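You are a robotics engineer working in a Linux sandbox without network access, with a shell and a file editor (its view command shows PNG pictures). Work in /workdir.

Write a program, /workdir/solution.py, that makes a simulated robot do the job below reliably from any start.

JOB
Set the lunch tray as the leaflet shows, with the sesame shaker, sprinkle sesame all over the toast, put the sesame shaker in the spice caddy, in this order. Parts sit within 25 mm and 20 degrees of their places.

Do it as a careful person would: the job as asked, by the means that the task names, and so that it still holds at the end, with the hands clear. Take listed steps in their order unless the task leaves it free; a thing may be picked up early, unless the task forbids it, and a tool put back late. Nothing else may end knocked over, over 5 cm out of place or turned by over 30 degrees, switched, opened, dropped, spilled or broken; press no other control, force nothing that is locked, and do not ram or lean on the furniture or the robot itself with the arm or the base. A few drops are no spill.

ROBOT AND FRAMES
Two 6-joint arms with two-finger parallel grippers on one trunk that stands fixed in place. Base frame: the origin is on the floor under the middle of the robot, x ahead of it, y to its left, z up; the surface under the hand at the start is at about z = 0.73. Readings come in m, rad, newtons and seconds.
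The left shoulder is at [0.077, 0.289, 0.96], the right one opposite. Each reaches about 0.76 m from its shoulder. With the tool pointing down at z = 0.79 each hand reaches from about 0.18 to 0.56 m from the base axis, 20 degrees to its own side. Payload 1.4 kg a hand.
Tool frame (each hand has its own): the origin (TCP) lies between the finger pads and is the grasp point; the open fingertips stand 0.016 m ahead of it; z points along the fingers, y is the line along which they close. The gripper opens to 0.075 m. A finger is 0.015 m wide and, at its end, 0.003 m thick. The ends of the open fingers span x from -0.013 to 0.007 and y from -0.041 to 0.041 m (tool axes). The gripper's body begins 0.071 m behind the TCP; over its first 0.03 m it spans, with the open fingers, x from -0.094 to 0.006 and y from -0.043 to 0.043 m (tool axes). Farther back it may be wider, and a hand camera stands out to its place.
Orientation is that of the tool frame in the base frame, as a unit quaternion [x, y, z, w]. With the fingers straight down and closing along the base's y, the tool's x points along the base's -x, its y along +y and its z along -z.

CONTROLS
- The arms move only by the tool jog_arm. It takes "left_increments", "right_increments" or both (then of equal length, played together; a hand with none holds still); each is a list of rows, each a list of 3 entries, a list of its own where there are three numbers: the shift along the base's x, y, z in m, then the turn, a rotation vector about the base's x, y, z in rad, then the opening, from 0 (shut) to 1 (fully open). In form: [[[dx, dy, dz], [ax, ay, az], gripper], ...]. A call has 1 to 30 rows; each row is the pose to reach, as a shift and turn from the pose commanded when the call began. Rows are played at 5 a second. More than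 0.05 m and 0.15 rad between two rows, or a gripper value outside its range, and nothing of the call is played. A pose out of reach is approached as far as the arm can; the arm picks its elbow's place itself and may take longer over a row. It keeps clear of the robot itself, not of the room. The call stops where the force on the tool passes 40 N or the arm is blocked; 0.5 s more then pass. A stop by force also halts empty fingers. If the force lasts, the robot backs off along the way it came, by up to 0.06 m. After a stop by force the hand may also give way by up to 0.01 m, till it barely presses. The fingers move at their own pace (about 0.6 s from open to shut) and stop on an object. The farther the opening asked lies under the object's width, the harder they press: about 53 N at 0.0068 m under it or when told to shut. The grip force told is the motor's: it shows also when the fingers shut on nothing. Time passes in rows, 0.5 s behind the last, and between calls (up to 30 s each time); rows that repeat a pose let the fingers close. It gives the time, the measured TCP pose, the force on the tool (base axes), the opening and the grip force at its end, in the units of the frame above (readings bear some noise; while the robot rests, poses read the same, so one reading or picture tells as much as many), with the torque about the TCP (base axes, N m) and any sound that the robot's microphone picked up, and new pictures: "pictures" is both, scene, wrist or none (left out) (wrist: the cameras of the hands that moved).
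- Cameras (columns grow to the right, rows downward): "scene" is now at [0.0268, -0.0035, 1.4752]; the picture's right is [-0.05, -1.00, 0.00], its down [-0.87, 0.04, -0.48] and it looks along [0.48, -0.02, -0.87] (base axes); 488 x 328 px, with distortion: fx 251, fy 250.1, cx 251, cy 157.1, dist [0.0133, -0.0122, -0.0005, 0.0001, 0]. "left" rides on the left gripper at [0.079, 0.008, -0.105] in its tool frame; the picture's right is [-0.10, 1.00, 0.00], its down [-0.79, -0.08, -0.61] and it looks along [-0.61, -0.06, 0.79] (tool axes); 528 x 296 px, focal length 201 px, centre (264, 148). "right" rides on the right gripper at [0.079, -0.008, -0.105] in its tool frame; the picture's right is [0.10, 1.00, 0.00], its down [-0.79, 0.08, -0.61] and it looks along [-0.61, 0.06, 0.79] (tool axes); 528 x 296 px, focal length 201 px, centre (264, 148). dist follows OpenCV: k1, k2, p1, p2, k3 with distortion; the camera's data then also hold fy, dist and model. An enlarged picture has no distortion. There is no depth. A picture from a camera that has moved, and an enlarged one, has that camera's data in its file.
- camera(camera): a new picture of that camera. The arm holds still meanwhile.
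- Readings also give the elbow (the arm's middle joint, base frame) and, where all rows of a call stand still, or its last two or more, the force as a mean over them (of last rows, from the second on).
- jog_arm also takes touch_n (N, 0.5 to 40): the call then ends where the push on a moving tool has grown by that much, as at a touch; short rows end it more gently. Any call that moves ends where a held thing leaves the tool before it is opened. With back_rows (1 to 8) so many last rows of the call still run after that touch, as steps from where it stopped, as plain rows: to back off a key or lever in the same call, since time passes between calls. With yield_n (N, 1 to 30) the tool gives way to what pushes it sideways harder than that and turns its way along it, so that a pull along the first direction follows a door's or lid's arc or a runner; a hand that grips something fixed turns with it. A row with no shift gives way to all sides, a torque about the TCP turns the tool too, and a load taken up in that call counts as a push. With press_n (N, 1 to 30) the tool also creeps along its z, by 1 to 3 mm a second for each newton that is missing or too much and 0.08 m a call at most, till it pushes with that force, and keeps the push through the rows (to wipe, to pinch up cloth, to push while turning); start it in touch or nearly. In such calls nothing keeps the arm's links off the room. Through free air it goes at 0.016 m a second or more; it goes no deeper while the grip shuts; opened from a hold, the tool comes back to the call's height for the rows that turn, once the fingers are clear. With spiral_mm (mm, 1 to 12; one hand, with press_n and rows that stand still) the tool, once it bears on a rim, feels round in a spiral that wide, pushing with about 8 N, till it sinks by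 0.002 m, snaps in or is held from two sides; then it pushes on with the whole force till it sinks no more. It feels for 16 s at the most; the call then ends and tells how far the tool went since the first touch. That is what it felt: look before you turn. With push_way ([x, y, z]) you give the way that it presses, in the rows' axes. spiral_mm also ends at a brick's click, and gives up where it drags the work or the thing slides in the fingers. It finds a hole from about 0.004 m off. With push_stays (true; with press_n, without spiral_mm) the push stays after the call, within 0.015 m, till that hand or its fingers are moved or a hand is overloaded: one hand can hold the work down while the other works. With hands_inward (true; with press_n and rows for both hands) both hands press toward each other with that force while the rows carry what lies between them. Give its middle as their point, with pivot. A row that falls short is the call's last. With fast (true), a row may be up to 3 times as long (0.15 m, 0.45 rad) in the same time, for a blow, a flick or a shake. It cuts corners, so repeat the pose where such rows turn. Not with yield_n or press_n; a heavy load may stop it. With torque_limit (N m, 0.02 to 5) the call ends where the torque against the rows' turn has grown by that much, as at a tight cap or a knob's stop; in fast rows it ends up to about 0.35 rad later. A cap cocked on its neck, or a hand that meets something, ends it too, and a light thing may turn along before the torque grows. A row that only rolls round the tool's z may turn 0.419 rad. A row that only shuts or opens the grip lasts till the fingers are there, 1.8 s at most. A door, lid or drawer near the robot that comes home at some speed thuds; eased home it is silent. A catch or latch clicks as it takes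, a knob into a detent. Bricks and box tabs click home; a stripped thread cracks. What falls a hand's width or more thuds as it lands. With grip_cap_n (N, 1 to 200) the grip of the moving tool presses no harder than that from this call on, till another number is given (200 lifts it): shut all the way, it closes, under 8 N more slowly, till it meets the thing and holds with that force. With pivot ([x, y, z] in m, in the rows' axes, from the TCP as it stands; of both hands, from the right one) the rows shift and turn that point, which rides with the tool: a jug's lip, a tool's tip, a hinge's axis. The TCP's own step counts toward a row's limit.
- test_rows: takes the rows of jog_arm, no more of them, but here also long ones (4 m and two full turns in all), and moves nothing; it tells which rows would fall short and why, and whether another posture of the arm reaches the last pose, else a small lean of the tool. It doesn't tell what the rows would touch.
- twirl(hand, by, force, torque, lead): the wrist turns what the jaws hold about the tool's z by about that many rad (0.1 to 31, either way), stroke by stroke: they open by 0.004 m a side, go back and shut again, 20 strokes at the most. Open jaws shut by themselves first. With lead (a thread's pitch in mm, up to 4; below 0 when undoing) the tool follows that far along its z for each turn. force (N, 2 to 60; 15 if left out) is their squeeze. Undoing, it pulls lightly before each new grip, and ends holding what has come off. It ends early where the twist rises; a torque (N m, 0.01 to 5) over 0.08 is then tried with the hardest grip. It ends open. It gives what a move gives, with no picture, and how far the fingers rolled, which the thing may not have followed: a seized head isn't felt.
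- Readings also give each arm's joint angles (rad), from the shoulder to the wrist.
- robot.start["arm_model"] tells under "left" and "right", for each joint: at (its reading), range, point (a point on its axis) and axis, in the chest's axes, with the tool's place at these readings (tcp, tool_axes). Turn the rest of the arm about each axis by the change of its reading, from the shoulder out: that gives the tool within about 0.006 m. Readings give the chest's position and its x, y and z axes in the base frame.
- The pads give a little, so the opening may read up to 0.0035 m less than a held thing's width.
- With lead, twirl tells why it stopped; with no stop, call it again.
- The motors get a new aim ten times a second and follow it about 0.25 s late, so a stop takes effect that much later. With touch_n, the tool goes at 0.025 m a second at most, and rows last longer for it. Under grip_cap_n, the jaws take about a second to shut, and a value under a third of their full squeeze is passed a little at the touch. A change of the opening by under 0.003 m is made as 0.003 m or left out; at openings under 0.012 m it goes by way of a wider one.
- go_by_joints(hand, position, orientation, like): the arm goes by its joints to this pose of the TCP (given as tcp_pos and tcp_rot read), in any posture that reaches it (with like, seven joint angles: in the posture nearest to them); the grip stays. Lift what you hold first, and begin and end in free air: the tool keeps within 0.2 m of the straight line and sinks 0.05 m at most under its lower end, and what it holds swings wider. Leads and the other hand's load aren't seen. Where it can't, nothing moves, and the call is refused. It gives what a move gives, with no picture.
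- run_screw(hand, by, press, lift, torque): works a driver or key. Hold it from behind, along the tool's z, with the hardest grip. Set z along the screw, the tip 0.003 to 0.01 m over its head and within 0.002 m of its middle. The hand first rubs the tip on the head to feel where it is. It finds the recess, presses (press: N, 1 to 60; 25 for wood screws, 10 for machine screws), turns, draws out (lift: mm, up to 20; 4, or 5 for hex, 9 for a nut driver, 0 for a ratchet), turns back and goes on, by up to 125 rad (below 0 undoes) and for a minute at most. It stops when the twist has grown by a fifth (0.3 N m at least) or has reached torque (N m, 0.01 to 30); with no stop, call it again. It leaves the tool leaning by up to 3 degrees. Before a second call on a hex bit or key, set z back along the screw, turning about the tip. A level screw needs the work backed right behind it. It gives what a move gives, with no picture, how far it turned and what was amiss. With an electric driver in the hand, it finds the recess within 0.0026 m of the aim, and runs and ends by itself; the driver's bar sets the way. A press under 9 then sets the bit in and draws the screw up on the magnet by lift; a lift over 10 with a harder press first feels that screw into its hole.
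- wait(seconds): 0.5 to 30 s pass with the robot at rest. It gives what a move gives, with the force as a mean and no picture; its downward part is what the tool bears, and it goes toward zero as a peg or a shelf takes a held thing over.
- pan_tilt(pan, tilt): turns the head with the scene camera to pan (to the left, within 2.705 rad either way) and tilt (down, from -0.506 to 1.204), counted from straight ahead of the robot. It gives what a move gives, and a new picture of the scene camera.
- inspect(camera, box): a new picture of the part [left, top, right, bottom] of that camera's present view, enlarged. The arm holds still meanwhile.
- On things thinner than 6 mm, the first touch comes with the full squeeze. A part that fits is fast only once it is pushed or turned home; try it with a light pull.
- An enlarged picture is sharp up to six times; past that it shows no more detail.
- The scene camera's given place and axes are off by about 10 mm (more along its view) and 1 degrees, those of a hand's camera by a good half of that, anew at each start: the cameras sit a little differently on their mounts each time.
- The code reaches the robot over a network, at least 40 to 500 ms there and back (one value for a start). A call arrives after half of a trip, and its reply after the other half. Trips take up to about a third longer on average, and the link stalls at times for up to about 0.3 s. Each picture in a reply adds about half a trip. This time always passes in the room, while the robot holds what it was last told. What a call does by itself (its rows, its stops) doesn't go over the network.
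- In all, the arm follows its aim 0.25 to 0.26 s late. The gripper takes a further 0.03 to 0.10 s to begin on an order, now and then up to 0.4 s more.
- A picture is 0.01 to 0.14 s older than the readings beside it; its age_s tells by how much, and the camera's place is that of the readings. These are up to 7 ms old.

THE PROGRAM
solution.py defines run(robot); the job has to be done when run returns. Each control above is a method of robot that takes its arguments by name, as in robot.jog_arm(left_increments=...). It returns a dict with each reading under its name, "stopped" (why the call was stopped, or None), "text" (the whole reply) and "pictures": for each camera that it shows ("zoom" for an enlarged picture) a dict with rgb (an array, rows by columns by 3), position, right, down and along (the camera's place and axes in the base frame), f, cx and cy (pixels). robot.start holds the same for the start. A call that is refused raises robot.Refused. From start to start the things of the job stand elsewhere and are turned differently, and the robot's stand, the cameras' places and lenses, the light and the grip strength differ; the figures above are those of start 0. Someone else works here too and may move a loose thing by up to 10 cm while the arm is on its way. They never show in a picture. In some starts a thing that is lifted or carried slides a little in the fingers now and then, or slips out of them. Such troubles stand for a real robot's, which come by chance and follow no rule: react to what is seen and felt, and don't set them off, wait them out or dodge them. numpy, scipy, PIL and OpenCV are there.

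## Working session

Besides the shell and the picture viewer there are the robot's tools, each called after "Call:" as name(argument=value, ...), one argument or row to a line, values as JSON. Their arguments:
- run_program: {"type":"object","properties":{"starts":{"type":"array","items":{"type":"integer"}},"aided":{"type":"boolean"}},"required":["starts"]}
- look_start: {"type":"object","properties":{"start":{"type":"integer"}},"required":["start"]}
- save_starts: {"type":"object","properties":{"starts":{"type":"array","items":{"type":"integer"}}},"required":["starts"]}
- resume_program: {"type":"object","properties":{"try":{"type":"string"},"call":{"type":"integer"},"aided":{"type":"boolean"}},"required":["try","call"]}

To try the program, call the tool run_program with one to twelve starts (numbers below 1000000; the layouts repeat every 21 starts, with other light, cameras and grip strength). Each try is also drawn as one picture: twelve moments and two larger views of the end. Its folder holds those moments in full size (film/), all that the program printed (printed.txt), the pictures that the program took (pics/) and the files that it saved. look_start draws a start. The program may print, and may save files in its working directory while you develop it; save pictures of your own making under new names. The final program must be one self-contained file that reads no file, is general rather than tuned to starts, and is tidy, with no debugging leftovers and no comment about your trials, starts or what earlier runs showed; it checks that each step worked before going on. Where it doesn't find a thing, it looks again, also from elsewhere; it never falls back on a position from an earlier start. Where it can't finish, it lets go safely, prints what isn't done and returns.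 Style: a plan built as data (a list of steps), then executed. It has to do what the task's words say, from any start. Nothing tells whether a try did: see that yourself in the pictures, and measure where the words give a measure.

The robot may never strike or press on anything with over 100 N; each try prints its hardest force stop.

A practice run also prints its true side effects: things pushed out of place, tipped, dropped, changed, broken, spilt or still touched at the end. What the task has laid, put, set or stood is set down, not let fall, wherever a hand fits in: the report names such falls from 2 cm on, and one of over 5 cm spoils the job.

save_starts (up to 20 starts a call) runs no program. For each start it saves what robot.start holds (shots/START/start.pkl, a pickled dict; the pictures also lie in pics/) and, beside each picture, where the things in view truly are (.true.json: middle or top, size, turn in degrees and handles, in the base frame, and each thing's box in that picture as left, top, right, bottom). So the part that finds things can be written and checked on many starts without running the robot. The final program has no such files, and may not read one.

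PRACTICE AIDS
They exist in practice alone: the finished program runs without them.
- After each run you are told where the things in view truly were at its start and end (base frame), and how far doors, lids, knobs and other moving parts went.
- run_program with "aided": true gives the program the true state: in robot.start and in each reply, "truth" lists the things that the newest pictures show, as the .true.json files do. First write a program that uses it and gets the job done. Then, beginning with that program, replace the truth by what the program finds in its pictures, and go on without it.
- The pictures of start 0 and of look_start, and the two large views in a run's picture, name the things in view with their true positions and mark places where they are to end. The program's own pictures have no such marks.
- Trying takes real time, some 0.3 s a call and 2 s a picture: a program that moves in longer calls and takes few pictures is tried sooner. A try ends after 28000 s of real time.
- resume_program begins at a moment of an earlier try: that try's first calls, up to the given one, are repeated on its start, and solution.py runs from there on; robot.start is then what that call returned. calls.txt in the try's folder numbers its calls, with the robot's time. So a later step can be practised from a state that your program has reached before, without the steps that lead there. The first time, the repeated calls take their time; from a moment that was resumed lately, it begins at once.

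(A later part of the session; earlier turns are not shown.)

```bash
cd /workdir; cat src/d_arm.py src/e_motion.py
```

```text
# ---------------------------------------------------------------- the robot's build

OPENING = 0.075
WRIST_TO_TCP = np.array([0.044, 0.0, 0.1665])
UPPER_ARM, FOREARM, FOREARM_BEND, WRIST_LINK = 0.264, 0.25224, 0.2402, 0.074
JOINT_LOW = np.array([-2.583, -1.536, 0.035, -1.536, 0.035, -2.059])
JOINT_HIGH = np.array([3.019, 2.059, 3.054, 1.536, 3.107, 2.059])
FINGERTIP = np.array([0.005, 0.0017, 0.016])
# A finger's sections: z, x from, x to, thickness.
FINGER = np.array([[0.016, -0.008, 0.006, 0.003], [-0.004, -0.020, 0.007, 0.007], [-0.056, -0.094, 0.009, 0.026],
                   [-0.075, -0.094, 0.009, 0.029]])


def shoulder(hand):
    return np.array([0.06, 0.3 * SIDE[hand], 0.96])


def chain(hand, joints):
    """The tool's pose, and a point on each joint's axis with that axis, for any array of joint angles."""
    s, q = SIDE[hand], np.moveaxis(np.asarray(joints, float), -1, 0)
    links = (([0, 0, 0], 2, -s, q[0]), ([0.02, 0, 0], 1, 1, q[1]), ([0, 0, UPPER_ARM], 1, 1, q[2]),
             ([-0.06, 0, 0.245], 1, 1, q[3]), ([0, 0, WRIST_LINK], 0, -s, q[4] - np.pi / 2), ([0, 0, 0], 2, -s, q[5]))
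    pose, points, axes = frame(shoulder(hand)), [], []
    for offset, axis, sign, angle in links:
        pose = pose @ frame(offset, about(axis, sign * angle))
        points.append(pose[..., :3, 3])
        axes.append(sign * pose[..., :3, axis])
    return pose @ frame(WRIST_TO_TCP), np.stack(points, -2), np.stack(axes, -2)


def joints_for(hand, tool):
    """Joint angles for tool poses, and the room (rad) that is left to the nearest limit; below 0 is out of reach."""
    s, rotation = SIDE[hand], tool[..., :3, :3]
    wrist = tool[..., :3, 3] - rotation @ WRIST_TO_TCP - shoulder(hand)
    azimuth = np.arctan2(wrist[..., 1], wrist[..., 0])
    local = about(2, -azimuth) @ rotation
    pitch = np.arctan2(local[..., 0, 2], local[..., 2, 2]) % (2 * np.pi)
    out = np.hypot(wrist[..., 0], wrist[..., 1]) - 0.02 - WRIST_LINK * np.sin(pitch)
    up = wrist[..., 2] - WRIST_LINK * np.cos(pitch)
    stretch = (out ** 2 + up ** 2 - UPPER_ARM ** 2 - FOREARM ** 2) / (2 * UPPER_ARM * FOREARM)
    bend = np.arccos(np.clip(stretch, -1, 1))
    lift = np.arctan2(out, up) - np.arctan2(FOREARM * np.sin(bend), UPPER_ARM + FOREARM * np.cos(bend))
    joints = np.stack([-s * azimuth, lift, bend + FOREARM_BEND, pitch - lift - bend - FOREARM_BEND,
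                       np.pi / 2 + s * np.arcsin(np.clip(local[..., 1, 2], -1, 1)),
                       -s * np.arctan2(local[..., 1, 0], local[..., 1, 1])], -1)
    room = np.minimum(joints - JOINT_LOW, JOINT_HIGH - joints).min(-1)
    return joints, np.minimum(room, 1.5 * (0.97 - stretch))


def finger_corners(width, side):
    return np.array([[x, side * (width / 2 + y), z] for z, x0, x1, thick in FINGER for x in (x0, x1) for y in (0, thick)])


BODY_CORNERS = grid([-0.094, 0.009], [-0.045, 0.045], [-0.071, -0.105])


def fingertips_in(view):
    """The pixels of the two open fingers' tips; None unless both stand out against the tray or the wood."""
    tray = view.layer("yellow") > 0.5
    if tray.mean() < 0.1:
        return None
    red, _, blue = np.moveaxis(cv2.GaussianBlur(view.rgb, (0, 0), 0.8), -1, 0)
    warmth = (red - blue) / np.median((red - blue)[tray])
    dark = np.uint8((warmth < 0.33) & (red < 0.7 * np.median(red[tray])))
    dark, tips = cv2.morphologyEx(dark, cv2.MORPH_OPEN, np.ones((2, 2))), []
    for half in np.array_split(np.arange(view.size[0]), 2):
        _, parts, stats, _ = cv2.connectedComponentsWithStats(dark[:, half])
        v, u = np.nonzero(parts == np.argmax(np.r_[0, stats[1:, cv2.CC_STAT_AREA]]))
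        top = v <= v.min() + 2
        tips.append([half[u[top]].mean(), v.min() + 2.5 - top.sum() / (v == v.min() + 2).sum()])
    halo = np.array(tips)[:, None] - circle(8.0, 0.0, 24)[:13, :2]
    return np.array(tips) if np.mean(sample(warmth, halo) > 0.45, 1).min() > 0.8 else None


def fit_mount(view, tool, width):
    """The camera's true pose on the hand, from where it sees the fingertips; None if they aren't seen."""
    pixels = fingertips_in(view)
    if pixels is None:
        return None
    given = inverse(tool) @ view.given
    tips = np.array([(FINGERTIP + [0, width / 2, 0]) * [1, side, 1] for side in (-1, 1)])
    spread = np.array([0.008, 0.008, 0.008, 0.01, 0.01, 0.01])

    def misfit(twist):
        view.pose = nudged(given, twist)
        return np.r_[(view.project(tips) - pixels).ravel() / 0.7, twist / spread]

    result = least_squares(misfit, np.zeros(6), x_scale=spread)
    return nudged(given, result.x) if result.cost < 12 else None


# ---------------------------------------------------------------- one arm

BACKLASH = np.array([0.0007, 0.0035, 0.002, 0.012, 0.009, 0.010])
FLEX = np.array([0.0, 0.0, 0.0, 0.14, 0.21, 0.0])
# What may be wrong with the readings: the arm's stand, the tool, each joint's zero, each joint's passing play.
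ERROR_SPREAD = np.array([0.015, 0.015, 0.012, 0.012, 0.012, 0.02] + [0.002] * 3 + [0.007] * 3
                        + [0.002, 0.002, 0.004, 0.04, 0.025, 0.035] + [0.002, 0.002, 0.001, 0.004, 0.004, 0.006])
STAND, TOOL, ZERO, PLAY = (slice(k, k + 6) for k in range(0, 24, 6))
SPARE = 0.05


def joint_line(*stops):
    """Closely spaced joint angles from stop to stop."""
    parts = [np.linspace(a, b, int(abs(b - a).max() / 0.04) + 2) for a, b in zip(stops, stops[1:])]
    return np.vstack(parts)


class Arm:
    """Moves one arm in the frame of the scene camera, and learns from the hand's camera where it truly is."""

    def __init__(self, robot, hand):
        self.robot, self.hand = robot, hand
        self.errors, self.covariance = np.zeros(24), np.diag(ERROR_SPREAD ** 2)
        self.slack, self.opening = np.zeros(6), OPENING
        self.gains, self.calibrated = np.ones(3), False
        self.held = self.grip = None
        self.q = np.zeros(6)
        self.read(robot.start)
        self.lens = View(robot.start["pictures"][hand])
        self.mount = inverse(chain(hand, self.q)[0]) @ self.lens.given

    def read(self, reply):
        q = np.delete(reply[self.hand + "_joint angles"], 2)
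        keep = np.ones(24)
        keep[PLAY] = np.exp(-np.linalg.norm(q - self.q) / 1.0)
        self.errors = self.errors * keep
        self.covariance = self.covariance * np.outer(keep, keep) + np.diag((1 - keep ** 2) * ERROR_SPREAD ** 2)
        self.q, self.width, self.squeeze = q, reply[self.hand + "_width"], reply[self.hand + "_grip_force"]
        return reply

    def feels(self, name, least=0.0, give=0.007):
        """Whether the fingers press on something as wide as the named thing, or narrower by give."""
        width = HOLDS[name].width
        return self.squeeze >= least and max(width - give, 0.4 * width) < self.width < width + 0.006

    def model(self, q, errors):
        """The true stand, joint offsets and tool offset under these errors."""
        tool, points, axes = chain(self.hand, q)
        lever = (points[..., 4, :] + tool[..., :3, 3])[..., None, :] / 2 - points
        offsets = errors[ZERO] + errors[PLAY] + FLEX * np.sum(np.cross(lever, -UP) * axes, -1)
        base = frame(shoulder(self.hand))
        return nudged(base, errors[STAND]) @ inverse(base), offsets, nudged(frame(), errors[TOOL])

    def tool_at(self, q, errors=None):
        stand, offsets, tip = self.model(q, self.errors if errors is None else errors)
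        return stand @ chain(self.hand, q + offsets)[0] @ tip

    @property
    def tool(self):
        return self.tool_at(self.q)

    def joints(self, tools):
        """The joint readings that bring the tool to these true poses, and the room left to the limits."""
        stand, _, tip = self.model(self.q, self.errors)
        q, room = joints_for(self.hand, inverse(stand) @ tools @ inverse(tip))
        q = q - self.model(q, self.errors)[1]
        return q, np.minimum(room, np.minimum(q - JOINT_LOW, JOINT_HIGH - q).min(-1))

    def links(self, q):
        """The true tool poses, and the points and axes of the joints."""
        stand, offsets, tip = self.model(q, self.errors)
        tools, points, axes = chain(self.hand, q + offsets)
        return stand @ tools @ tip, apply(stand, points), axes

    def camera(self):
        """Where the hand's camera should be, that pose's covariance, and how it changes with the errors."""
        pose = self.tool @ self.mount
        slopes = np.array([gap(pose, self.tool_at(self.q, self.errors + 1e-4 * e) @ self.mount) / 1e-4
                           for e in np.eye(24)]).T
        return pose, slopes @ self.covariance @ slopes.T, slopes

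    def learn(self, found, information):
        """Takes in the camera's pose that a picture gave, fitted with camera() as its prior."""
        expected, spread, slopes = self.camera()
        gain = self.covariance @ slopes.T @ np.linalg.inv(spread)
        left = np.linalg.inv(np.linalg.inv(spread) + information)
        self.errors = self.errors + gain @ gap(expected, found)
        self.covariance = self.covariance - gain @ (spread - left) @ gain.T

    def play(self, joints, rests=2, **options):
        """One call through these joint angles, with the joints' backlash taken up."""
        start, last, rows = chain(self.hand, self.q + BACKLASH * self.slack)[0], self.q, []
        for q in joints:
            self.slack, last = np.clip(self.slack + (q - last) / 0.003, -1, 1), q
            step = gap(start, chain(self.hand, q + BACKLASH * self.slack)[0])
            rows.append([step[:3].tolist(), step[3:].tolist(), self.opening / OPENING])
        try:
            reply = self.read(self.robot.jog_arm(**{self.hand + "_increments": rows + rows[-1:] * rests}, **options))
        except self.robot.Refused as refusal:
            raise Trouble(f"a move was refused: {refusal}")
        if self.held and ("left the tool" in reply["text"] or not self.feels(self.held, give=OPENING)):
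            name, self.held = self.held, None
            raise Slip(name)
        if "out of reach" in reply["text"] or reply["stopped"] and "grip_cap_n" not in options:
            raise Trouble(f"the {self.hand} arm was stopped: {reply['stopped'] or 'out of reach'}")
        return reply

    def follow(self, path, speed=0.04):
        """Along closely spaced joint angles, setting off and stopping gently; speed is in metres per row."""
        path = np.vstack([self.q, np.clip(path, JOINT_LOW + 0.02, JOINT_HIGH - 0.02)])
        tools = chain(self.hand, path)[0]
        steps = np.maximum(np.linalg.norm(np.diff(tools[:, :3, 3], axis=0), axis=1),
                           0.35 * np.linalg.norm(rotvec(tools[1:, :3, :3] @ inverse(tools[:-1])[:, :3, :3]), axis=1))
        along = np.r_[0, np.cumsum(steps + 1e-9)]
        calls = int(along[-1] / (17 * speed)) + 1
        share = np.linspace(0, 1, int(1.5 * along[-1] / calls / speed) + 3)[1:]
        for k in range(calls):
            stations = (k + share ** 2 * (3 - 2 * share)) * along[-1] / calls
            self.play(np.transpose([np.interp(stations, along, q) for q in path.T]), rests=2 * (k == calls - 1))

    def reach(self, tool, speed=0.015, within=0.0015):
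        """Straight to a true pose nearby, going after what is left of the way."""
        q, room = self.joints(tool)
        if room < 0:
            raise Trouble("a pose is out of reach")
        for _ in range(3):
            self.follow(joint_line(self.q, q), speed)
            if np.linalg.norm(gap(self.tool, tool) * [1, 1, 1, 0.08, 0.08, 0.04]) < within:
                break

    def creep(self, point, *shifts):
        """Takes a point that rides on the hand through small shifts. The wrist, which has much play, stays as it is."""
        _, points, axes = self.links(self.q)
        steps = np.array(shifts) @ np.linalg.inv(np.cross(axes[:3], point - points[:3]))
        self.follow(self.q + np.pad(steps, ((0, 0), (0, 3))), 0.004)

    def fingers(self, opening, force=200):
        self.opening = float(np.clip(opening, 0, OPENING))
        self.play([self.q], rests=1 if opening else 7, grip_cap_n=force)

    def box_round(self, point, width):
        """The part of the hand's picture, that many pixels wide, that shows a point."""
        self.lens.pose = self.tool @ self.mount
        half = self.lens.size * width / self.lens.size[0] / 2
        middle = np.clip(self.lens.project(point), half, self.lens.size - half)
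        return np.r_[middle - half, middle + half].astype(int).tolist()

    def view(self, box=None):
        """What the hand's camera sees, all of it or enlarged, with the hand itself blocked out."""
        reply = self.robot.inspect(camera=self.hand, box=box) if box else self.robot.camera(camera=self.hand)
        view = View(reply["pictures"]["zoom" if box else self.hand], self.gains, self.mount)
        margin = int(view.f / 70) + 1
        for side, k in product((-1, 1), range(len(FINGER) - 1)):
            view.block(finger_corners(self.width, side)[4 * k:4 * k + 8], margin)
        view.block(BODY_CORNERS, margin)
        view.pose = self.tool @ self.mount
        return view
```

```bash
cd /workdir; cat src/f_plan.py
```

```text
# ---------------------------------------------------------------- keeping clear

SAFE_HEIGHT = TABLE + 0.15
PAD_X = -0.001


def finger_points(width):
    levels = [0.016, 0.006, -0.004, -0.017, -0.03, -0.043, -0.056, -0.075]
    x0, x1, thick = (np.interp(np.negative(levels), -FINGER[:, 0], column) for column in FINGER.T[1:])
    return np.array([[x, side * (width / 2 + t), z] for z, a, b, t in zip(levels, x0, x1, thick)
                     for x in np.linspace(a, b, int((b - a) / 0.018) + 2) for side in (-1, 1)])


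def hand_balls(arm, q):
    """Centres and radii of balls round the gripper's body, its camera, the wrist and the forearm."""
    tools, joints, axes = arm.links(q)
    body = grid([-0.078, -0.055, -0.031, -0.008], [-0.028, 0.0, 0.028], [-0.088])
    stalk = [[0.025, 0, -0.112], [0.05, 0, -0.112], [0.087, 0.008 * SIDE[arm.hand], -0.115], [-0.044, 0, -0.125]]
    motor = SIDE[arm.hand] * axes[:, 4]
    links = np.stack([joints[:, 4], joints[:, 4] + 0.04 * motor, joints[:, 4] + 0.07 * motor, joints[:, 3],
                      0.7 * joints[:, 3] + 0.3 * joints[:, 2]], 1)
    radii = np.r_[[0.023] * len(body), 0.018, 0.018, 0.027, 0.042, 0.046, 0.044, 0.042, 0.056, 0.05]
    return np.concatenate([apply(tools, np.vstack([body, stalk])), links], 1), radii


def thing_points(name):
    """Points round the foot and the top of a thing, in its own frame."""
    if name in HULLS:
        return HULLS[name]
    rings = [oblong(s.half_x, s.half_y, s.corner, z, s.x) for s in SOLIDS[name] for z in (0.0, s.top)]
    return np.unique(np.vstack(rings).round(4), axis=0)


def offsets(points, poses, near):
    """For each solid: which of the points are near it, how far they are beside it, and how far above it."""
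    for name, pose in poses.items():
        local = (points - pose[:3, 3]).astype(np.float32) @ pose[:3, :3].astype(np.float32)
        for s in SOLIDS[name]:
            x, y, above = abs(local[:, 0] - s.x) - s.half_x, abs(local[:, 1] - s.y) - s.half_y, local[:, 2] - s.top
            which = np.flatnonzero((x < near) & (y < near) & (above < near))
            x, y = x[which] + s.corner, y[which] + s.corner
            beside = np.hypot(np.maximum(x, 0), np.maximum(y, 0)) + np.minimum(np.maximum(x, y), 0) - s.corner
            yield which, abs(beside + s.wall / 2) - s.wall / 2 if s.wall else beside, above[which]


def clearance(points, poses, radii=0.0, most=0.03):
    """The least distance between each set of balls (sets x balls x 3) and the table or any thing."""
    flat = points.reshape(-1, 3)
    distance = flat[:, 2] - TABLE
    for which, beside, above in offsets(flat, poses, most + np.max(radii)):
        distance[which] = np.minimum(distance[which], np.maximum(beside, above))
    return np.minimum((distance.reshape(points.shape[:-1]) - radii).min(-1), most)


def rise_needed(points, poses, radii=0.0, margin=0.012, slide=0.0):
    """How far each set of balls has to rise to pass over everything with a margin, and over things after a slide."""
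    flat, room = points.reshape(-1, 3), np.broadcast_to(radii, points.shape[:-1]).ravel() + margin
    rise, height = TABLE + room - flat[:, 2], np.maximum(room, slide)
    for which, beside, above in offsets(flat, poses, room.max() + 0.05):
        rise[which] = np.maximum(rise[which], np.where(beside < room[which], height[which] - above, -1.0))
    return rise.reshape(points.shape[:-1]).max(-1)


def hand_clearance(arm, q, width, poses, touching=None):
    """The hand's clearance at these joint angles; only its fingers may come to the thing that it is touching."""
    others = {name: pose for name, pose in poses.items() if name != touching}
    points = finger_points(width)
    fingers = apply(arm.tool_at(q), points) + np.outer(0.006 * ramp(points[:, 2], -0.03, 0.0), UP)
    centres, radii = hand_balls(arm, q)
    return np.minimum(clearance(fingers, others), clearance(centres, poses, radii))


def lift_needed(arm, name, grip, things, poses, margin=0.012, guess=0.04, slide=0.0):
    """How far each pose of a held thing has to rise, at a guess by that much, till it and the hand are clear."""
    centres, radii = hand_balls(arm, arm.joints(shifted(things, guess * UP) @ grip)[0])
    return np.max([rise_needed(apply(things, thing_points(name)), poses, margin=margin, slide=slide),
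                   rise_needed(apply(things @ grip, finger_points(HOLDS[name].width)), poses, margin=margin),
                   rise_needed(centres - guess * UP, poses, radii, margin - 0.002)], 0)


# ---------------------------------------------------------------- routes

def way_back(tools):
    """The shift that draws each hand back and raises it by 1."""
    way = UP - 2 * tools[..., :3, 2] * (tools[..., 2:3, 2] < -0.3)
    return way / way[..., 2:]


def raised(arm, q, height=SAFE_HEIGHT, inward=0.0):
    """Joint angles with the hand drawn back till all of it is over that height, as far as the joints allow."""
    tool = arm.tool_at(q)
    centres, radii = hand_balls(arm, q[None])
    rise = max(height - min(tool[2, 3] - 0.02, (centres[0, :, 2] - radii).min()), 0.0)
    out = unit((tool[:3, 3] - shoulder(arm.hand)) * [1, 1, 0])
    q = arm.joints(shifted(tool, rise * way_back(tool) - inward * out))[0]
    return np.clip(q, JOINT_LOW + [0.1, 0.1, 0.5, 0.1, 0.1, 0.1], JOINT_HIGH - 0.1)


def route(arm, goal, poses, width):
    """Stops that take the empty hand up, across and down to the goal's joint angles without touching anything.

    A hand that starts too near to something only has to get no nearer.
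    """
    best = (np.inf, None)
    for extra, pull_first, pull_last in product((0.0, 0.05), (0.0, 0.08, 0.2), (0.0, 0.08, 0.2)):
        first = [raised(arm, arm.q, SAFE_HEIGHT + extra * (k > 0), pull_first * (k > 0)) for k in range(2)]
        last = [raised(arm, goal, SAFE_HEIGHT + extra * (k < 1), pull_last * (k < 1)) for k in range(2)]
        stops = [arm.q, *first, *last, goal]
        room = hand_clearance(arm, joint_line(*stops[1:-1]), width, poses)
        cost = abs(np.diff(stops, axis=0)).max(1).sum() - 200 * room.min() - 50 * room.mean()
        if np.all(room > np.minimum(np.maximum.accumulate(room) - 0.002, 0.004)) and cost < best[0]:
            best = (cost, stops)
        if room.min() >= 0.03:
            break
    if best[1] is None:
        raise Trouble("no clear way for the hand")
    return best[1]


def vantage(arm, point, views, poses):
    """Joint angles from which the hand's camera looks down on a point, from a side that other views lack."""
    headings, tilts, rolls = grid(np.arange(12) * np.pi / 6, [0.0, 0.25, 0.5, 0.75], np.arange(8) * np.pi / 4).T
    tools = frame(point, about(2, headings) @ about(1, tilts) @ about(2, rolls) @ DOWN) @ frame([-0.008, 0.0, -0.13])
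    q, room = arm.joints(tools)
    sights = unit((tools @ arm.mount)[:, :3, 3] - point)
    likeness = np.max([sights @ unit(view.pose[:3, 3] - point) for view in views], 0) + 2 * ramp(sights[:, 2], 0.85, 0.0)
    costs = np.where((room > 2 * SPARE) & (hand_clearance(arm, q, OPENING, poses) >= 0.025), likeness, np.inf)
    if np.isinf(costs.min()):
        raise Trouble("no place to look from")
    return q[np.argmin(costs)]


def carry_route(arm, name, grip, start, goal, poses):
    """Joint angles that carry an upright thing from over start to over goal as low as the things between allow.

    Returns the cost, the joint angles and the heights over start and goal; None where there is no such way.
    """
    t = np.linspace(0, 1, 41)
    chord = goal[:3, 3] - start[:3, 3]
    side = np.cross(UP, chord) / (np.linalg.norm(chord[:2]) + 1e-6)
    spin = wrap(yaw_of(goal) - yaw_of(start))
    ways = [(0.0, 0.0)] + [(size * sign, size * sign * skew) for size in (0.05, 0.1, 0.17) for sign in (-1, 1)
                           for skew in (0.0, -0.6, 0.6)]
    best = None
    for angle, (bow, skew) in product((spin, spin - 2 * np.pi * np.sign(spin)), ways):
        bulge = bow * np.sin(np.pi * t) + skew * np.sin(2 * np.pi * t)
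        things = frame(start[:3, 3] + np.outer(t, chord) + np.outer(bulge, side), about(2, yaw_of(start) + t * angle))
        things[:, 2, 3] = TABLE
        if arm.joints(shifted(things, 0.04 * UP) @ grip)[1].min() < -0.1:
            continue
        rise = lift_needed(arm, name, grip, things, poses, slide=HOLDS[name].slide)
        rise[[0, -1]] = np.maximum(rise[[0, -1]], np.array([start[2, 3], goal[2, 3]]) - TABLE + 0.012)
        length = np.linalg.norm(np.diff(things[:, :3, 3], axis=0), axis=1).sum() + 0.1 * abs(angle)
        rise = np.max(rise - 0.5 * np.maximum(abs(t[:, None] - t) * length - 0.02, 0), 1)
        q, room = arm.joints(shifted(things, np.outer(rise, UP)) @ grip)
        cost = 0.25 * length + 3 * rise.max() + 3 * rise.mean() + max(0.15 - room.min(), 0)
        if room.min() > SPARE / 2 and abs(np.diff(q, axis=0)).max() < 0.4 and (best is None or cost < best[0]):
            best = (cost, q, TABLE + rise[[0, -1]])
    return best


def swing_route(arm, name, grip, start, goal, poses):
    """Joint angles that tip a held thing from one posture to another, clear of all else; None if there are none."""
    things = arm.tool_at(np.linspace(start, goal, 25)) @ inverse(grip)
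    rise = np.maximum(lift_needed(arm, name, grip, things, poses, 0.016, 0.0), 0)
    rise = np.max(rise - 0.008 * np.maximum(abs(np.arange(25)[:, None] - np.arange(25)) - 1, 0), 1)
    q, room = arm.joints(shifted(things, np.outer(rise, UP)) @ grip)
    tilts = tilt_of(things)
    return joint_line(start, *q, goal) if room.min() > 0 and tilts.max() < tilts[[0, -1]].max() + 0.05 else None


# ---------------------------------------------------------------- grips

ASKEW = 0.2  # a held thing that is tilted by more has to be righted before it is carried
TILTS = np.radians([0, 12, -12, 24, -24, 33, -33, 41, -41, 47, -47, 52, -52, 56, -56])


def grips_for(name):
    """Tool poses in the thing's frame, and what each costs for not being square to it."""
    hold, grips, costs = HOLDS[name], [], []
    for point, lean, tilt, flip in product(hold.points, hold.leans, TILTS, (0.0, np.pi)):
        square = about(0, lean - hold.flare)
        rotation = square @ about(1, tilt) @ about(2, flip) @ DOWN
        lowest = max(((square.T @ rotation) @ [x, 0, FINGER[0, 0]])[2] for x in FINGER[0, 1:3])
        centre = ((square.T @ rotation) @ [PAD_X, 0, FINGER[0, 0]])[2]
        reach = hold.depth + (centre - lowest) * (hold.depth < 0.005)
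        tip = point + reach * (square @ -UP if hold.flare or hold.depth < 0.005 else rotation[:, 2])
        grips.append(frame(tip - rotation @ [PAD_X, 0, FINGER[0, 0]], rotation))
        costs.append(0.5 * tilt ** 2 + 2 * abs(lean) + 10 * np.linalg.norm(np.subtract(point, hold.points[0])))
    return np.array(grips), np.array(costs)


def spins_of(name):
    return frame(rotation=about(2, np.arange(HOLDS[name].spins) * 2 * np.pi / HOLDS[name].spins))


def standoff(name, thing, tools):
    """The tool poses drawn back from a grip till the fingertips are clear over the thing."""
    rise = thing[2, 3] + SOLIDS[name][0].top + 0.035 - tools[..., 2, 3]
    way = np.cross(tools[..., :3, 1], np.cross(UP, tools[..., :3, 1])) if HOLDS[name].width < 0.015 else way_back(tools)
    return shifted(tools, way * (rise / way[..., 2])[..., None])


def release_width(name):
    return min(max(HOLDS[name].width + 0.009, 0.013), HOLDS[name].opening)


def release_pose(name, thing, grips):
    """The tool poses that hold a thing at its place, or as little over it as keeps the fingertips off the floor."""
    lowest = apply(grips, finger_points(release_width(name)))[..., 2].min(-1)
    return shifted(thing @ grips, np.maximum(-lowest, 0)[..., None] * UP)


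def grip_costs(arm, name, thing, tools, width, poses, spare=SPARE):
    """What it costs to come down to each tool pose at a thing, by the room to joint limits and to other things."""
    shape, tools = tools.shape[:-2], tools.reshape(-1, 4, 4)
    (q, room), (q_over, room_over) = arm.joints(tools), arm.joints(standoff(name, thing, tools))
    room = np.minimum(room, room_over)
    costs, able = np.full(len(tools), np.inf), np.flatnonzero(room > spare)
    if len(able):
        poses = dict(poses, **{name: thing})
        free = np.minimum(*[hand_clearance(arm, joints[able], width, poses, name) for joints in (q, q_over)])
        costs[able] = np.where(free > 0.1 * spare - 0.003, 3 * ramp(free, 0.014, 0.0) ** 2 + 2 * ramp(room[able], 0.3, 0.0) ** 2, np.inf)
    return costs.reshape(shape)


def cocked(name, rotation):
    """The turn of a thing about its grip point that shutting fingers give it when they come askew by that much."""
    point = frame(HOLDS[name].points[0])
    return point @ frame(rotation=turn(rotation)) @ inverse(point)


def righted(arm, name, grip, pose, poses, source=None):
    """An upright pose near that of a held thing, clear of all else, with the way there; None if there is none.

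    Where an upright pose is given as a source, the thing can be carried from that one to it.
    """
    start, level = arm.joints(pose @ grip)[0], upright(pose)
    level[2, 3] = TABLE
    shifts = grid(*[np.linspace(-0.16, 0.16, 9)] * 2, [0.0])
    things = (shifted(level, shifts)[:, None] @ frame(rotation=about(2, np.linspace(-2.8, 2.8, 15)))).reshape(-1, 4, 4)
    things = shifted(things, np.outer(lift_needed(arm, name, grip, things, poses), UP))
    q, room = arm.joints(things @ grip)
    costs = abs(q - start).max(1) + 10 * things[:, 2, 3] + np.where(room > 2 * SPARE, ramp(room, 0.3, 0.0), np.inf)
    if source is not None:
        costs += 0.3 * abs(q - arm.joints(source @ grip)[0]).sum(1)
    for k in ever_sparser(costs):
        way = swing_route(arm, name, grip, start, q[k], poses)
        if way is not None and (source is None or carry_route(arm, name, grip, source, things[k], poses)):
            return things[k], way
    return None


def ever_sparser(costs, count=16):
    """The flat indices of the lowest finite cost and of ever more widely spaced higher ones."""
    ranks = np.arange(count) ** 2
    return np.argsort(costs, None)[ranks[ranks < np.isfinite(costs).sum()]]


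class Choice(NamedTuple):
    """How to take a thing: the tool's pose in its frame, and how the thing turns as the fingers shut."""
    cost: float
    arm: Arm
    grip: np.ndarray
    cock: np.ndarray


def choose_grip(arms, name, start, goal, poses, further=None):
    """The cheapest way to both take the thing at start and set it at goal; None if there is none.

    further(arm, grip) is what a grip costs for the work between the two. A goal of None only asks for lifting it.
    """
    grips, costs = grips_for(name)
    spins, options = spins_of(name), []
    standing = {other: pose for other, pose in poses.items() if other != name}
    others = without(poses, name)
    yaws, end = np.arange(len(spins)) * 2 * np.pi / len(spins), start if goal is None else goal
    turning = 0.15 * abs(wrap(yaw_of(end) - yaw_of(start) + yaws - yaws[:, None]))
    for arm, askew in product(arms, HOLDS[name].askew):
        cock = spins @ cocked(name, askew) @ inverse(spins)
        take = grip_costs(arm, name, start, start @ (cock @ spins)[:, None] @ grips, HOLDS[name].opening, standing)
        leave = 0.0 if goal is None else grip_costs(
            arm, name, goal, release_pose(name, goal, spins[:, None] @ grips), release_width(name), others)
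        total = take[:, None] + leave + turning[..., None] + costs + 20 * np.linalg.norm(askew)
        for g in np.flatnonzero(np.isfinite(total).any((0, 1))) if further else []:
            total[..., g] += further(arm, grips[g])
        for i, j, g in zip(*np.unravel_index(ever_sparser(total), total.shape)):
            options.append((Choice(total[i, j, g], arm, spins[i] @ grips[g], cock[i]), end @ spins[j] @ inverse(spins[i])))
    for choice, end in sorted(options, key=lambda option: option[0].cost):
        lifted = (start @ choice.cock,)
        if tilt_of(start @ choice.cock) > ASKEW:
            lifted = righted(choice.arm, name, choice.grip, start @ choice.cock, others)
        if lifted and goal is None:
            return choice
        way = lifted and carry_route(choice.arm, name, choice.grip, upright(lifted[0]), end, others)
        if way:
            return choice._replace(cost=choice.cost + way[0])
    return None


def free_spots(name, poses, top):
    """Points of the table and the tray where a thing can stand well clear of all else."""
    spots = grid(np.arange(0.24, 0.62, 0.02), np.arange(-0.56, 0.50, 0.02), [TABLE])
    spots[:, 2] = [floor_under(spot, poses) for spot in spots]
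    radius = np.linalg.norm(thing_points(name)[:, :2], axis=1).max() + 0.016
    foot = lathe(*[(r, 0.003) for r in np.linspace(0, radius, 8)])[::3]
    inland = on_table(top, spots[:, None] + circle(radius + 0.002, 0.0, 12)).all(1)
    return spots[inland & (clearance(spots[:, None] + foot, without(poses, name)) > 0.002)]


def floor_under(point, poses):
    """The height of what a thing with its middle at that point stands on."""
    for name in ("caddy", "tray"):
        floor = SOLIDS[name][0]
        if name in poses and np.all(abs(apply(inverse(poses[name]), point)[:2]) < floor[:2]):
            return TABLE + floor.top
    return TABLE


def spread_out(spots, count, spacing=0.05):
    """The first spots of a list that keep some distance from each other."""
    chosen = []
    for spot in spots:
        if len(chosen) < count and all(np.linalg.norm(spot - other) > spacing for other in chosen):
            chosen.append(spot)
    return chosen


def choose_relay(arms, name, goal, poses, top, further=None):
    """A free pose that one grip can bring the thing to, and another from there to its goal; None if there is none."""
    start, options = poses[name], []
    spots, near = free_spots(name, poses, top), (start if goal is None else goal)[:2, 3]
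    spots = spots[np.argsort(np.linalg.norm(spots[:, :2] - (near + [0.36, -0.1]) / 2, axis=1))]
    turns = np.arange(8) * np.pi / 4 if goal is None else [0.0, 0.5, -0.5] if SHAPES[name].period else [0.0]
    for spot, turned in product(spread_out(spots, 40), turns):
        pose = frame(spot, about(2, yaw_of(start) + turned))
        second = choose_grip(arms, name, pose, goal, dict(without(poses, name), **{name: pose}), further)
        first = second and choose_grip(arms, name, start, pose, poses)
        if first:
            options.append((first.cost + second.cost, pose))
        if len(options) == 5:
            break
    return min(options, key=itemgetter(0))[1] if options else None


def in_the_way(arms, name, goal, poses):
    """What can be lifted and leaves no room to take the named thing, or to set it at its goal; None if nothing does."""
    start = poses[name]
    goal = goal if choose_grip(arms, name, start, None, poses) else None
    near = (start if goal is None else goal)[:2, 3]
    others = set(without(poses, name)) & {"bowl", "salad", "milk", "mandarin", "jelly", "spoon"}
    for other in sorted(others, key=lambda other: np.linalg.norm(poses[other][:2, 3] - near))[:3]:
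        frees = choose_grip(arms, name, start, goal, without(poses, other))
        if frees and choose_grip(arms, other, poses[other], None, poses):
            return other
    return None


def sight_cost(arm, grip):
    """What a grip on the straw costs for the view that the hand's camera has of its tip."""
    camera = grip @ arm.mount
    tip = inverse(camera)[:3, 3]
    slant = np.linalg.norm(camera[:2, 3]) / camera[2, 3]
    return slant ** 2 if 0 < slant < 2.2 and -0.68 < tip[1] / tip[2] < -0.2 else np.inf


# ---------------------------------------------------------------- tipping the shaker

DRY_TIP, LEAST_TIP, USUAL_TIP, MOST_TIP = np.radians([106, 121, 132, 138])
MOUTH = np.array([0.0, 0.0, 0.086])
SHAKE = frame([0.0, 0.0, -0.045])
LEAD = np.array([0.015, 0.0, 0.0])
INWARD = 0.8  # seeds bounce, so the aim lies nearer to the toast's middle than the spot does
TOAST_SPOTS = np.array([(0.035 * x, 0.032 * y, 0.02) for x, y in (
    (0, 0), (-1, -1), (1, -1), (1, 1), (-1, 1), (-1, 0), (0, -1), (1, 0), (0, 1))])


def tipped(toast, spots, tips, heading, spin):
    """The shaker's poses that strew seeds on each of the toast's spots, tipped by each of the tips.

    It tips toward heading and is turned by spin about its own axis; for columns of these there are rows of poses.
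    """
    rotations = about(2, heading) @ about(1, tips) @ about(2, spin)
    mouths = apply(toast, spots * [INWARD, INWARD, 1]) - about(2, heading) @ LEAD
    return frame(mouths - rotations @ MOUTH, rotations)


def cleared(arm, grip, shakers, poses):
    """The shaker's poses raised till it and the hand are clear of everything, at both ends of a shake."""
    flat, others = shakers.reshape(-1, 4, 4), without(poses, "shaker")
    rise = np.maximum(*[lift_needed(arm, "shaker", grip, flat @ stroke, others, margin, 0.07)
                        for stroke, margin in ((frame(), 0.018), (SHAKE, 0.012))])
    return shifted(flat, np.outer(rise, UP)).reshape(shakers.shape)


def choose_pour(arm, grip, poses, tip=USUAL_TIP):
    """The cheapest way to tip the shaker that far over the toast: its cost, and its heading and spin."""
    ways = np.array(list(product(np.arange(36) * np.pi / 18, repeat=2)))
    spots = np.tile(TOAST_SPOTS[1:5], (2, 1))
    shakers = tipped(poses["toast"], spots, np.repeat([tip, DRY_TIP], 4), ways[:, :1], ways[:, 1:])
    q, room = arm.joints(shifted(shakers, 0.07 * UP) @ grip)
    able = (room.min(1) > 0) & (np.ptp(q, axis=1).max(1) < 1.3)
    if not able.any():
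        return np.inf, None
    shakers = cleared(arm, grip, shakers[able], poses)
    room = arm.joints(np.hstack([shakers, shakers[:, :4] @ SHAKE]) @ grip)[1].min(1)
    fall = apply(shakers[:, :4], [MOUTH])[..., 0, 2] - apply(poses["toast"], spots[:4])[:, 2]
    costs = np.where((room > SPARE) & (fall.max(1) < 0.13), 40 * fall.mean(1) + 2 * ramp(room, 0.3, 0.0) ** 2, np.inf)
    return costs.min(), ways[able][np.argmin(costs)]


def farthest_pour(arm, poses, wish):
    """The way to tip the held shaker as nearly as far as wished, and how far that is."""
    for tip in np.arange(min(wish, MOST_TIP), LEAST_TIP - 0.05, -np.radians(1)):
        cost, way = choose_pour(arm, arm.grip, poses, tip)
        if np.isfinite(cost):
            return way, tip
    return None, 0.0
```

```bash
cd /workdir; cat src/g_world.py
```

```text
# ---------------------------------------------------------------- knowing where things are

HEAD = (-0.08, 1.0)
SEARCH_ORDER = ("tray", "leaflet", "plate", "toast", "bowl", "milk", "jelly", "mandarin", "salad", "spoon", "straw",
                "shaker", "caddy")
TALL = ("milk", "straw", "shaker")
STANDS = {"spoon": ("rest", 0.012), "straw": ("holder", 0.005)}
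LOOKOUTS = ((0.40, 0.35), (0.40, 0.05), (0.52, 0.30))
ROBOT_POINTS = grid(np.linspace(-0.1, 0.16, 6), np.linspace(-0.44, 0.44, 30), [0.03, 0.128])


class World:
    """The poses of the things, kept up to date from the scene camera and the hands' cameras."""

    def __init__(self, robot):
        self.robot = robot
        self.arms = [Arm(robot, hand) for hand in SIDE]
        self.poses = {"robot": frame([0, 0, TABLE])}
        self.missing, self.taken, self.doubted = set(SEARCH_ORDER), set(), {}
        self.eye = self.gains = self.boxes = self.lens = self.plain = None
        self.top, self.doses, self.sprinkled = 0.0, 0, False

    def held(self):
        return [arm.held for arm in self.arms if arm.held]

    def shaped(self):
        """The things whose outlines can be fitted."""
        unfit = ["leaflet", "toast"] + [name for name in riders("milk", self.poses) if name not in self.held()]
        return {name: pose for name, pose in self.poses.items() if name in SHAPES and name not in unfit}

    def forget(self, name):
        self.missing |= {name, *riders(name, self.poses)} & set(SEARCH_ORDER)
        self.poses = without(self.poses, name)

    def put(self, name, pose):
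        """Records a thing's pose, and that of what rides on it or holds it."""
        for rider in riders(name, self.poses):
            self.poses[rider] = pose @ inverse(self.poses[name]) @ self.poses[rider]
        if name in STANDS and name not in self.taken:
            self.poses[STANDS[name][0]] = pose
        self.poses[name] = pose

    def scene_view(self):
        """The table in one sharp picture, with the robot blocked out."""
        if self.boxes is None:
            whole = self.lens = View(self.robot.pan_tilt(pan=HEAD[0], tilt=HEAD[1])["pictures"]["scene"])
            width, height = (whole.size * 0.35).astype(int)
            top = int(np.clip(whole.project([0.93, 0, TABLE])[1], 0, whole.size[1] - 2 * height))
            self.boxes = [[int(u), v, int(u + width), int(v + height)] for v in (top, int(top + height - 4))
                          for u in np.linspace(0, whole.size[0] - width, 3)]
        picture = stitch([self.robot.inspect(camera="scene", box=box)["pictures"]["zoom"] for box in self.boxes])
        if self.gains is None:
            self.gains = white_balance(picture)
        view = View(picture, self.gains, self.eye)
        view.blocked = cv2.dilate((picture["rgb"].max(2) == 0).astype(np.float32), np.ones((5, 5)))
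        view.block(apply(self.poses["robot"], ROBOT_POINTS), 10)
        cube = grid([-0.05, 0.05], [-0.05, 0.05], [-0.05, 0.05])
        for arm in self.arms:
            tool, joints, _ = arm.links(arm.q)
            stations = np.vstack([joints[1:5], tool[:3, 3]])
            for a, b in zip(stations, stations[1:]):
                view.block(np.vstack([a + cube, b + cube]))
        return view

    def find(self, view, name):
        """A thing's upright pose in a view, sought where it was and then on the whole table; None if it isn't there."""
        if name == "straw" and "straw" in self.taken and "milk" in self.poses and sticks_out(view, self.poses["milk"]):
            return shifted(self.poses["milk"], SEAT * UP)
        stand, lift = STANDS.get(name, (None, 0.0))
        regions = [self.square(name, 0.14), (TABLE_LOW, TABLE_HIGH)]
        if name == "toast":
            regions = [self.square("plate", 0.025)]
        elif name == "straw" and name in self.taken:
            regions = [self.square(stand, 0.02)]
        elif name in self.taken and name in self.lost():
            regions = []
        yaws = np.arange(-2.2, -0.9, 0.025) if name == "leaflet" else None
        for low, high in filter(None, regions):
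            score, pose = detect(view, name, low, high, TABLE + lift, yaws)
            if score > SHAPES[name].needs:
                if stand and name in self.taken and np.linalg.norm((pose - self.poses[stand])[:2, 3]) > 0.03:
                    lift = 0.0
                if name not in ("tray", "caddy", "leaflet"):
                    pose[2, 3] = floor_under(pose[:3, 3], self.poses) + lift
                if name == "tray":
                    facing = yaw_of(self.poses[name]) if name in self.poses else np.radians(-125)
                    pose[:3, :3] = about(2, facing + wrap(yaw_of(pose) - facing, np.pi))
                return pose
        return None

    def square(self, name, half):
        """Two corners of a square round a thing's last known place, if it has one."""
        return (self.poses[name][:2, 3] - half, self.poses[name][:2, 3] + half) if name in self.poses else None

    def scan(self, view, names, camera=None):
        """Finds the named things in a view, each where no other has been found, and fits them to their outlines."""
        blocked, covers, found = view.blocked, {}, []
        for name in SEARCH_ORDER:
            view.blocked = np.max([blocked, *[cover for other, cover in covers.items()
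                                              if name != "straw" and (name, other) != ("shaker", "leaflet")]], 0)
            pose = self.find(view, name) if name in names else None
            if pose is not None:
                self.put(name, pose)
                found.append(name)
            if (pose is not None or name not in names and name in self.poses) and name not in ("tray", "plate", "shaker"):
                body = "plate" if name == "toast" else name
                covers[name] = view.mask(apply(self.poses[body], SHAPES[body].points))
        view.blocked = blocked
        spreads = {name: looseness(0.008, 0, 0, 0.1 * bool(SHAPES[name].period)) for name in found if name in self.shaped()}
        if spreads:
            poses, _, _ = fit(view, self.shaped(), spreads, camera)
            for name in spreads:
                self.put(name, poses[name])
        gone = {name for name in names if name not in self.poses or self.in_sight(view, name)}
        self.missing = (self.missing | gone) - set(found)

    def in_sight(self, view, name):
        """Whether most of a thing would be in a view if it were still where it was."""
        return sample(view.blocked, view.project(apply(self.poses[name], SHAPES[name].points)), 1.0).mean() < 0.25

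    def survey(self):
        """Parks the empty hands and finds everything anew."""
        for arm in self.arms:
            if not arm.held:
                self.park(arm)
        view = self.scene_view()
        if self.eye is None:
            self.scan(view, SEARCH_ORDER, (view.given, looseness(0.001, 0.015, 0.02, 0.001)))
            self.eye = self.lens.pose = view.pose
        self.top = table_top(view, self.top)
        self.scan(view, [name for name in SEARCH_ORDER if name not in self.held()])
        for arm in self.arms:
            if not arm.calibrated:
                self.require("tray")
                self.calibrate(arm)
        for name in self.lost():
            self.locate(name, view)

    def lookouts(self):
        """Views of the table from elsewhere, by the cameras of the empty hands."""
        for (x, y), arm in product(LOOKOUTS, self.arms[::-1]):
            if arm.calibrated and not arm.held:
                self.go(arm, arm.joints(frame([x, y * SIDE[arm.hand], 0.96], about(1, -0.5) @ DOWN))[0])
                self.look(arm)
                view = self.hand_view(arm)
                self.park(arm)
                yield view

    def require(self, name):
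        """Makes sure that a thing has been found, with the hands' cameras if the scene camera doesn't show it."""
        for view in self.lookouts() if name in self.missing - set(self.lost()) else []:
            self.scan(view, [name])
            if name not in self.missing:
                break
        if name in self.missing or name not in self.poses:
            raise Trouble(f"the {name} isn't found")

    def lost(self):
        """The missing things that may have toppled."""
        return [name for name in FALLS if name in self.missing and not {name, fallen(name)} & set(self.held())]

    def locate(self, name, scene):
        """Finds a lost thing however it lies: roughly in one view, then well with two more from a hand's camera."""
        self.forget(name)
        self.forget(fallen(name))
        middle = FALLS[name].length / 2 * UP
        for view in concatenated([scene], self.lookouts()):
            score, pose = max([best_pose([view], name, point, self.poses, self.top)
                               for point in likely_points(view, name, self.poses, self.top)], key=itemgetter(0))
            if score > 0.08:
                point = apply(pose, middle)
                score, pose = best_pose(self.close_views(point, [view]), name, point, self.poses, self.top)
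                if score > 0.15:
                    break
        else:
            return
        if tilt_of(pose) < 0.25:
            foot = apply(pose, middle) - middle
            floor = floor_under(foot, self.poses)
            self.put(name, frame(np.r_[foot[:2], foot[2] if foot[2] > floor + 0.008 else floor], upright(pose)[:3, :3]))
            self.missing.discard(name)
        else:
            self.poses[fallen(name)] = pose @ inverse(FALLS[name].lying)

    def close_views(self, point, views):
        """The views of a point and two more, from other sides, by the nearer hand's camera."""
        arm = min(self.arms, key=lambda arm: bool(arm.held) + np.linalg.norm(point - shoulder(arm.hand)))
        for _ in range(2):
            self.go(arm, vantage(arm, point, views, self.poses))
            self.look(arm)
            views = [*views, self.hand_view(arm, arm.box_round(point, 240))]
        self.park(arm)
        return views

    def seed_counts(self):
        """How many seeds lie round each of the toast's spots."""
        toast, cell = self.poses["toast"], 0.0006
        middle = self.lens.project(toast[:3, 3] + 0.02 * UP)
        box = np.r_[middle - [51, 34], middle + [51, 34]].astype(int).tolist()
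        view = View(self.robot.inspect(camera="scene", box=box)["pictures"]["zoom"], self.gains, self.eye)
        corner = toast[:2, 3] - 0.1
        seeds = specks(view.plan_view(view.rgb, toast[2, 3] + 0.02, corner, (334, 334), cell)) * cell + corner
        counts = np.sum(np.linalg.norm(seeds[:, None] - apply(toast, TOAST_SPOTS)[:, :2], axis=2) < 0.016, 0)
        if self.plain is None:
            self.plain = counts
        return counts - self.plain

    def go(self, arm, joints):
        arm.follow(joint_line(*route(arm, joints, self.poses, arm.width)))

    def park(self, arm):
        side = SIDE[arm.hand]
        joints = joints_for(arm.hand, frame([0.10, 0.62 * side, 0.94], about(2, 1.45 * side) @ DOWN))[0]
        if abs(joints - arm.q).max() > 0.15:
            self.go(arm, joints)

    def hand_view(self, arm, box=None):
        view = arm.view(box)
        view.block(apply(self.poses["robot"], ROBOT_POINTS), 4)
        return view

    def look(self, arm, target=None):
        """Fits the hand's camera and the things that it sees to each other; tells how well each was seen."""
        view = self.hand_view(arm)
        expected, spread, _ = arm.camera()
        if arm.held:
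            self.put(arm.held, arm.tool @ inverse(arm.grip))
        poses = self.shaped()
        spreads = {name: looseness(0.005 if name in (target, "caddy") else 0.002, 0.0005, 0.003,
                                   0.03 * bool(SHAPES[name].period))
                   for name in poses if name != arm.held and name not in self.missing}
        spreads["tray"] = looseness(0.001, 0.0005, 0.002, 0.005)
        unsure = np.sqrt(np.trace(spread[3:, 3:]))
        if unsure > 0.02:
            align(view, {name: poses[name] for name in spreads}, min(2.5 * unsure, 0.16))
        poses, seen, information = fit(view, poses, spreads, (expected, spread))
        if target in seen and seen[target][1] > 10 and seen[target][0] < (0.15 if arm.held else 0.3):
            self.doubt(target)
        arm.learn(view.pose, information)
        for name in spreads:
            if seen[name][0] > 0.5:
                self.put(name, poses[name])
        if arm.held:
            seen[arm.held] = self.feel(arm, view)
        return seen

    def doubt(self, name):
        """Breaks a step off because a thing isn't seen, unless it has been found there again since the last time."""
        place = self.poses[name][:3, 3]
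        if np.linalg.norm(place - self.doubted.get(name, 0.0)) > 0.008:
            self.doubted[name] = place
            raise Trouble(f"the {name} isn't where it was")

    def feel(self, arm, view):
        """Fits the held thing's pose in the hand."""
        name, pose = arm.held, arm.tool @ inverse(arm.grip)
        if name in TALL:
            pose = slid(view, name, pose, arm.tool)
        lever = arm.tool[:3, 3] - pose[:3, 3]
        spread = looseness(0.003, 0.002, HOLDS[name].sag, 0.05 * bool(SHAPES[name].period or HOLDS[name].flare), lever)
        poses, seen, _ = fit(view, {name: pose}, {name: spread}, reaches=(12, 8, 5, 3, 2, 2))
        if seen[name][0] > (0.25 if name in TALL else 0.4):
            arm.grip = inverse(poses[name]) @ arm.tool
        self.put(name, arm.tool @ inverse(arm.grip))
        return seen[name]

    def calibrate(self, arm):
        """Finds the place of a hand's camera from the fingertips, and the arm's errors from three views of the tray."""
        side, middle = SIDE[arm.hand], self.poses["tray"][:3, 3]
        spot = np.array([np.clip(middle[0] - 0.08, 0.27, 0.38), middle[1] + 0.04 * side, 0.89])
        arm.opening, mount = OPENING, None
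        for roll, tilt in ((0.0, 0.0), (-0.9, -0.25), (0.6, -0.3)):
            goal = arm.joints(frame(spot, about(2, side * roll) @ about(1, tilt) @ DOWN))[0]
            arm.follow(joint_line(*route(arm, goal, self.poses, OPENING)))
            if mount is None:
                reply = self.robot.inspect(camera=arm.hand, box=[158, 60, 370, 179])
                arm.gains = white_balance(reply["pictures"]["zoom"])
                mount = fit_mount(View(reply["pictures"]["zoom"], arm.gains), chain(arm.hand, arm.q)[0], arm.width)
                arm.mount = arm.mount if mount is None else mount
            self.look(arm)
        arm.calibrated = True
        self.poses["robot"] = arm.model(arm.q, arm.errors)[0] @ frame([0, 0, TABLE])
        self.park(arm)
```

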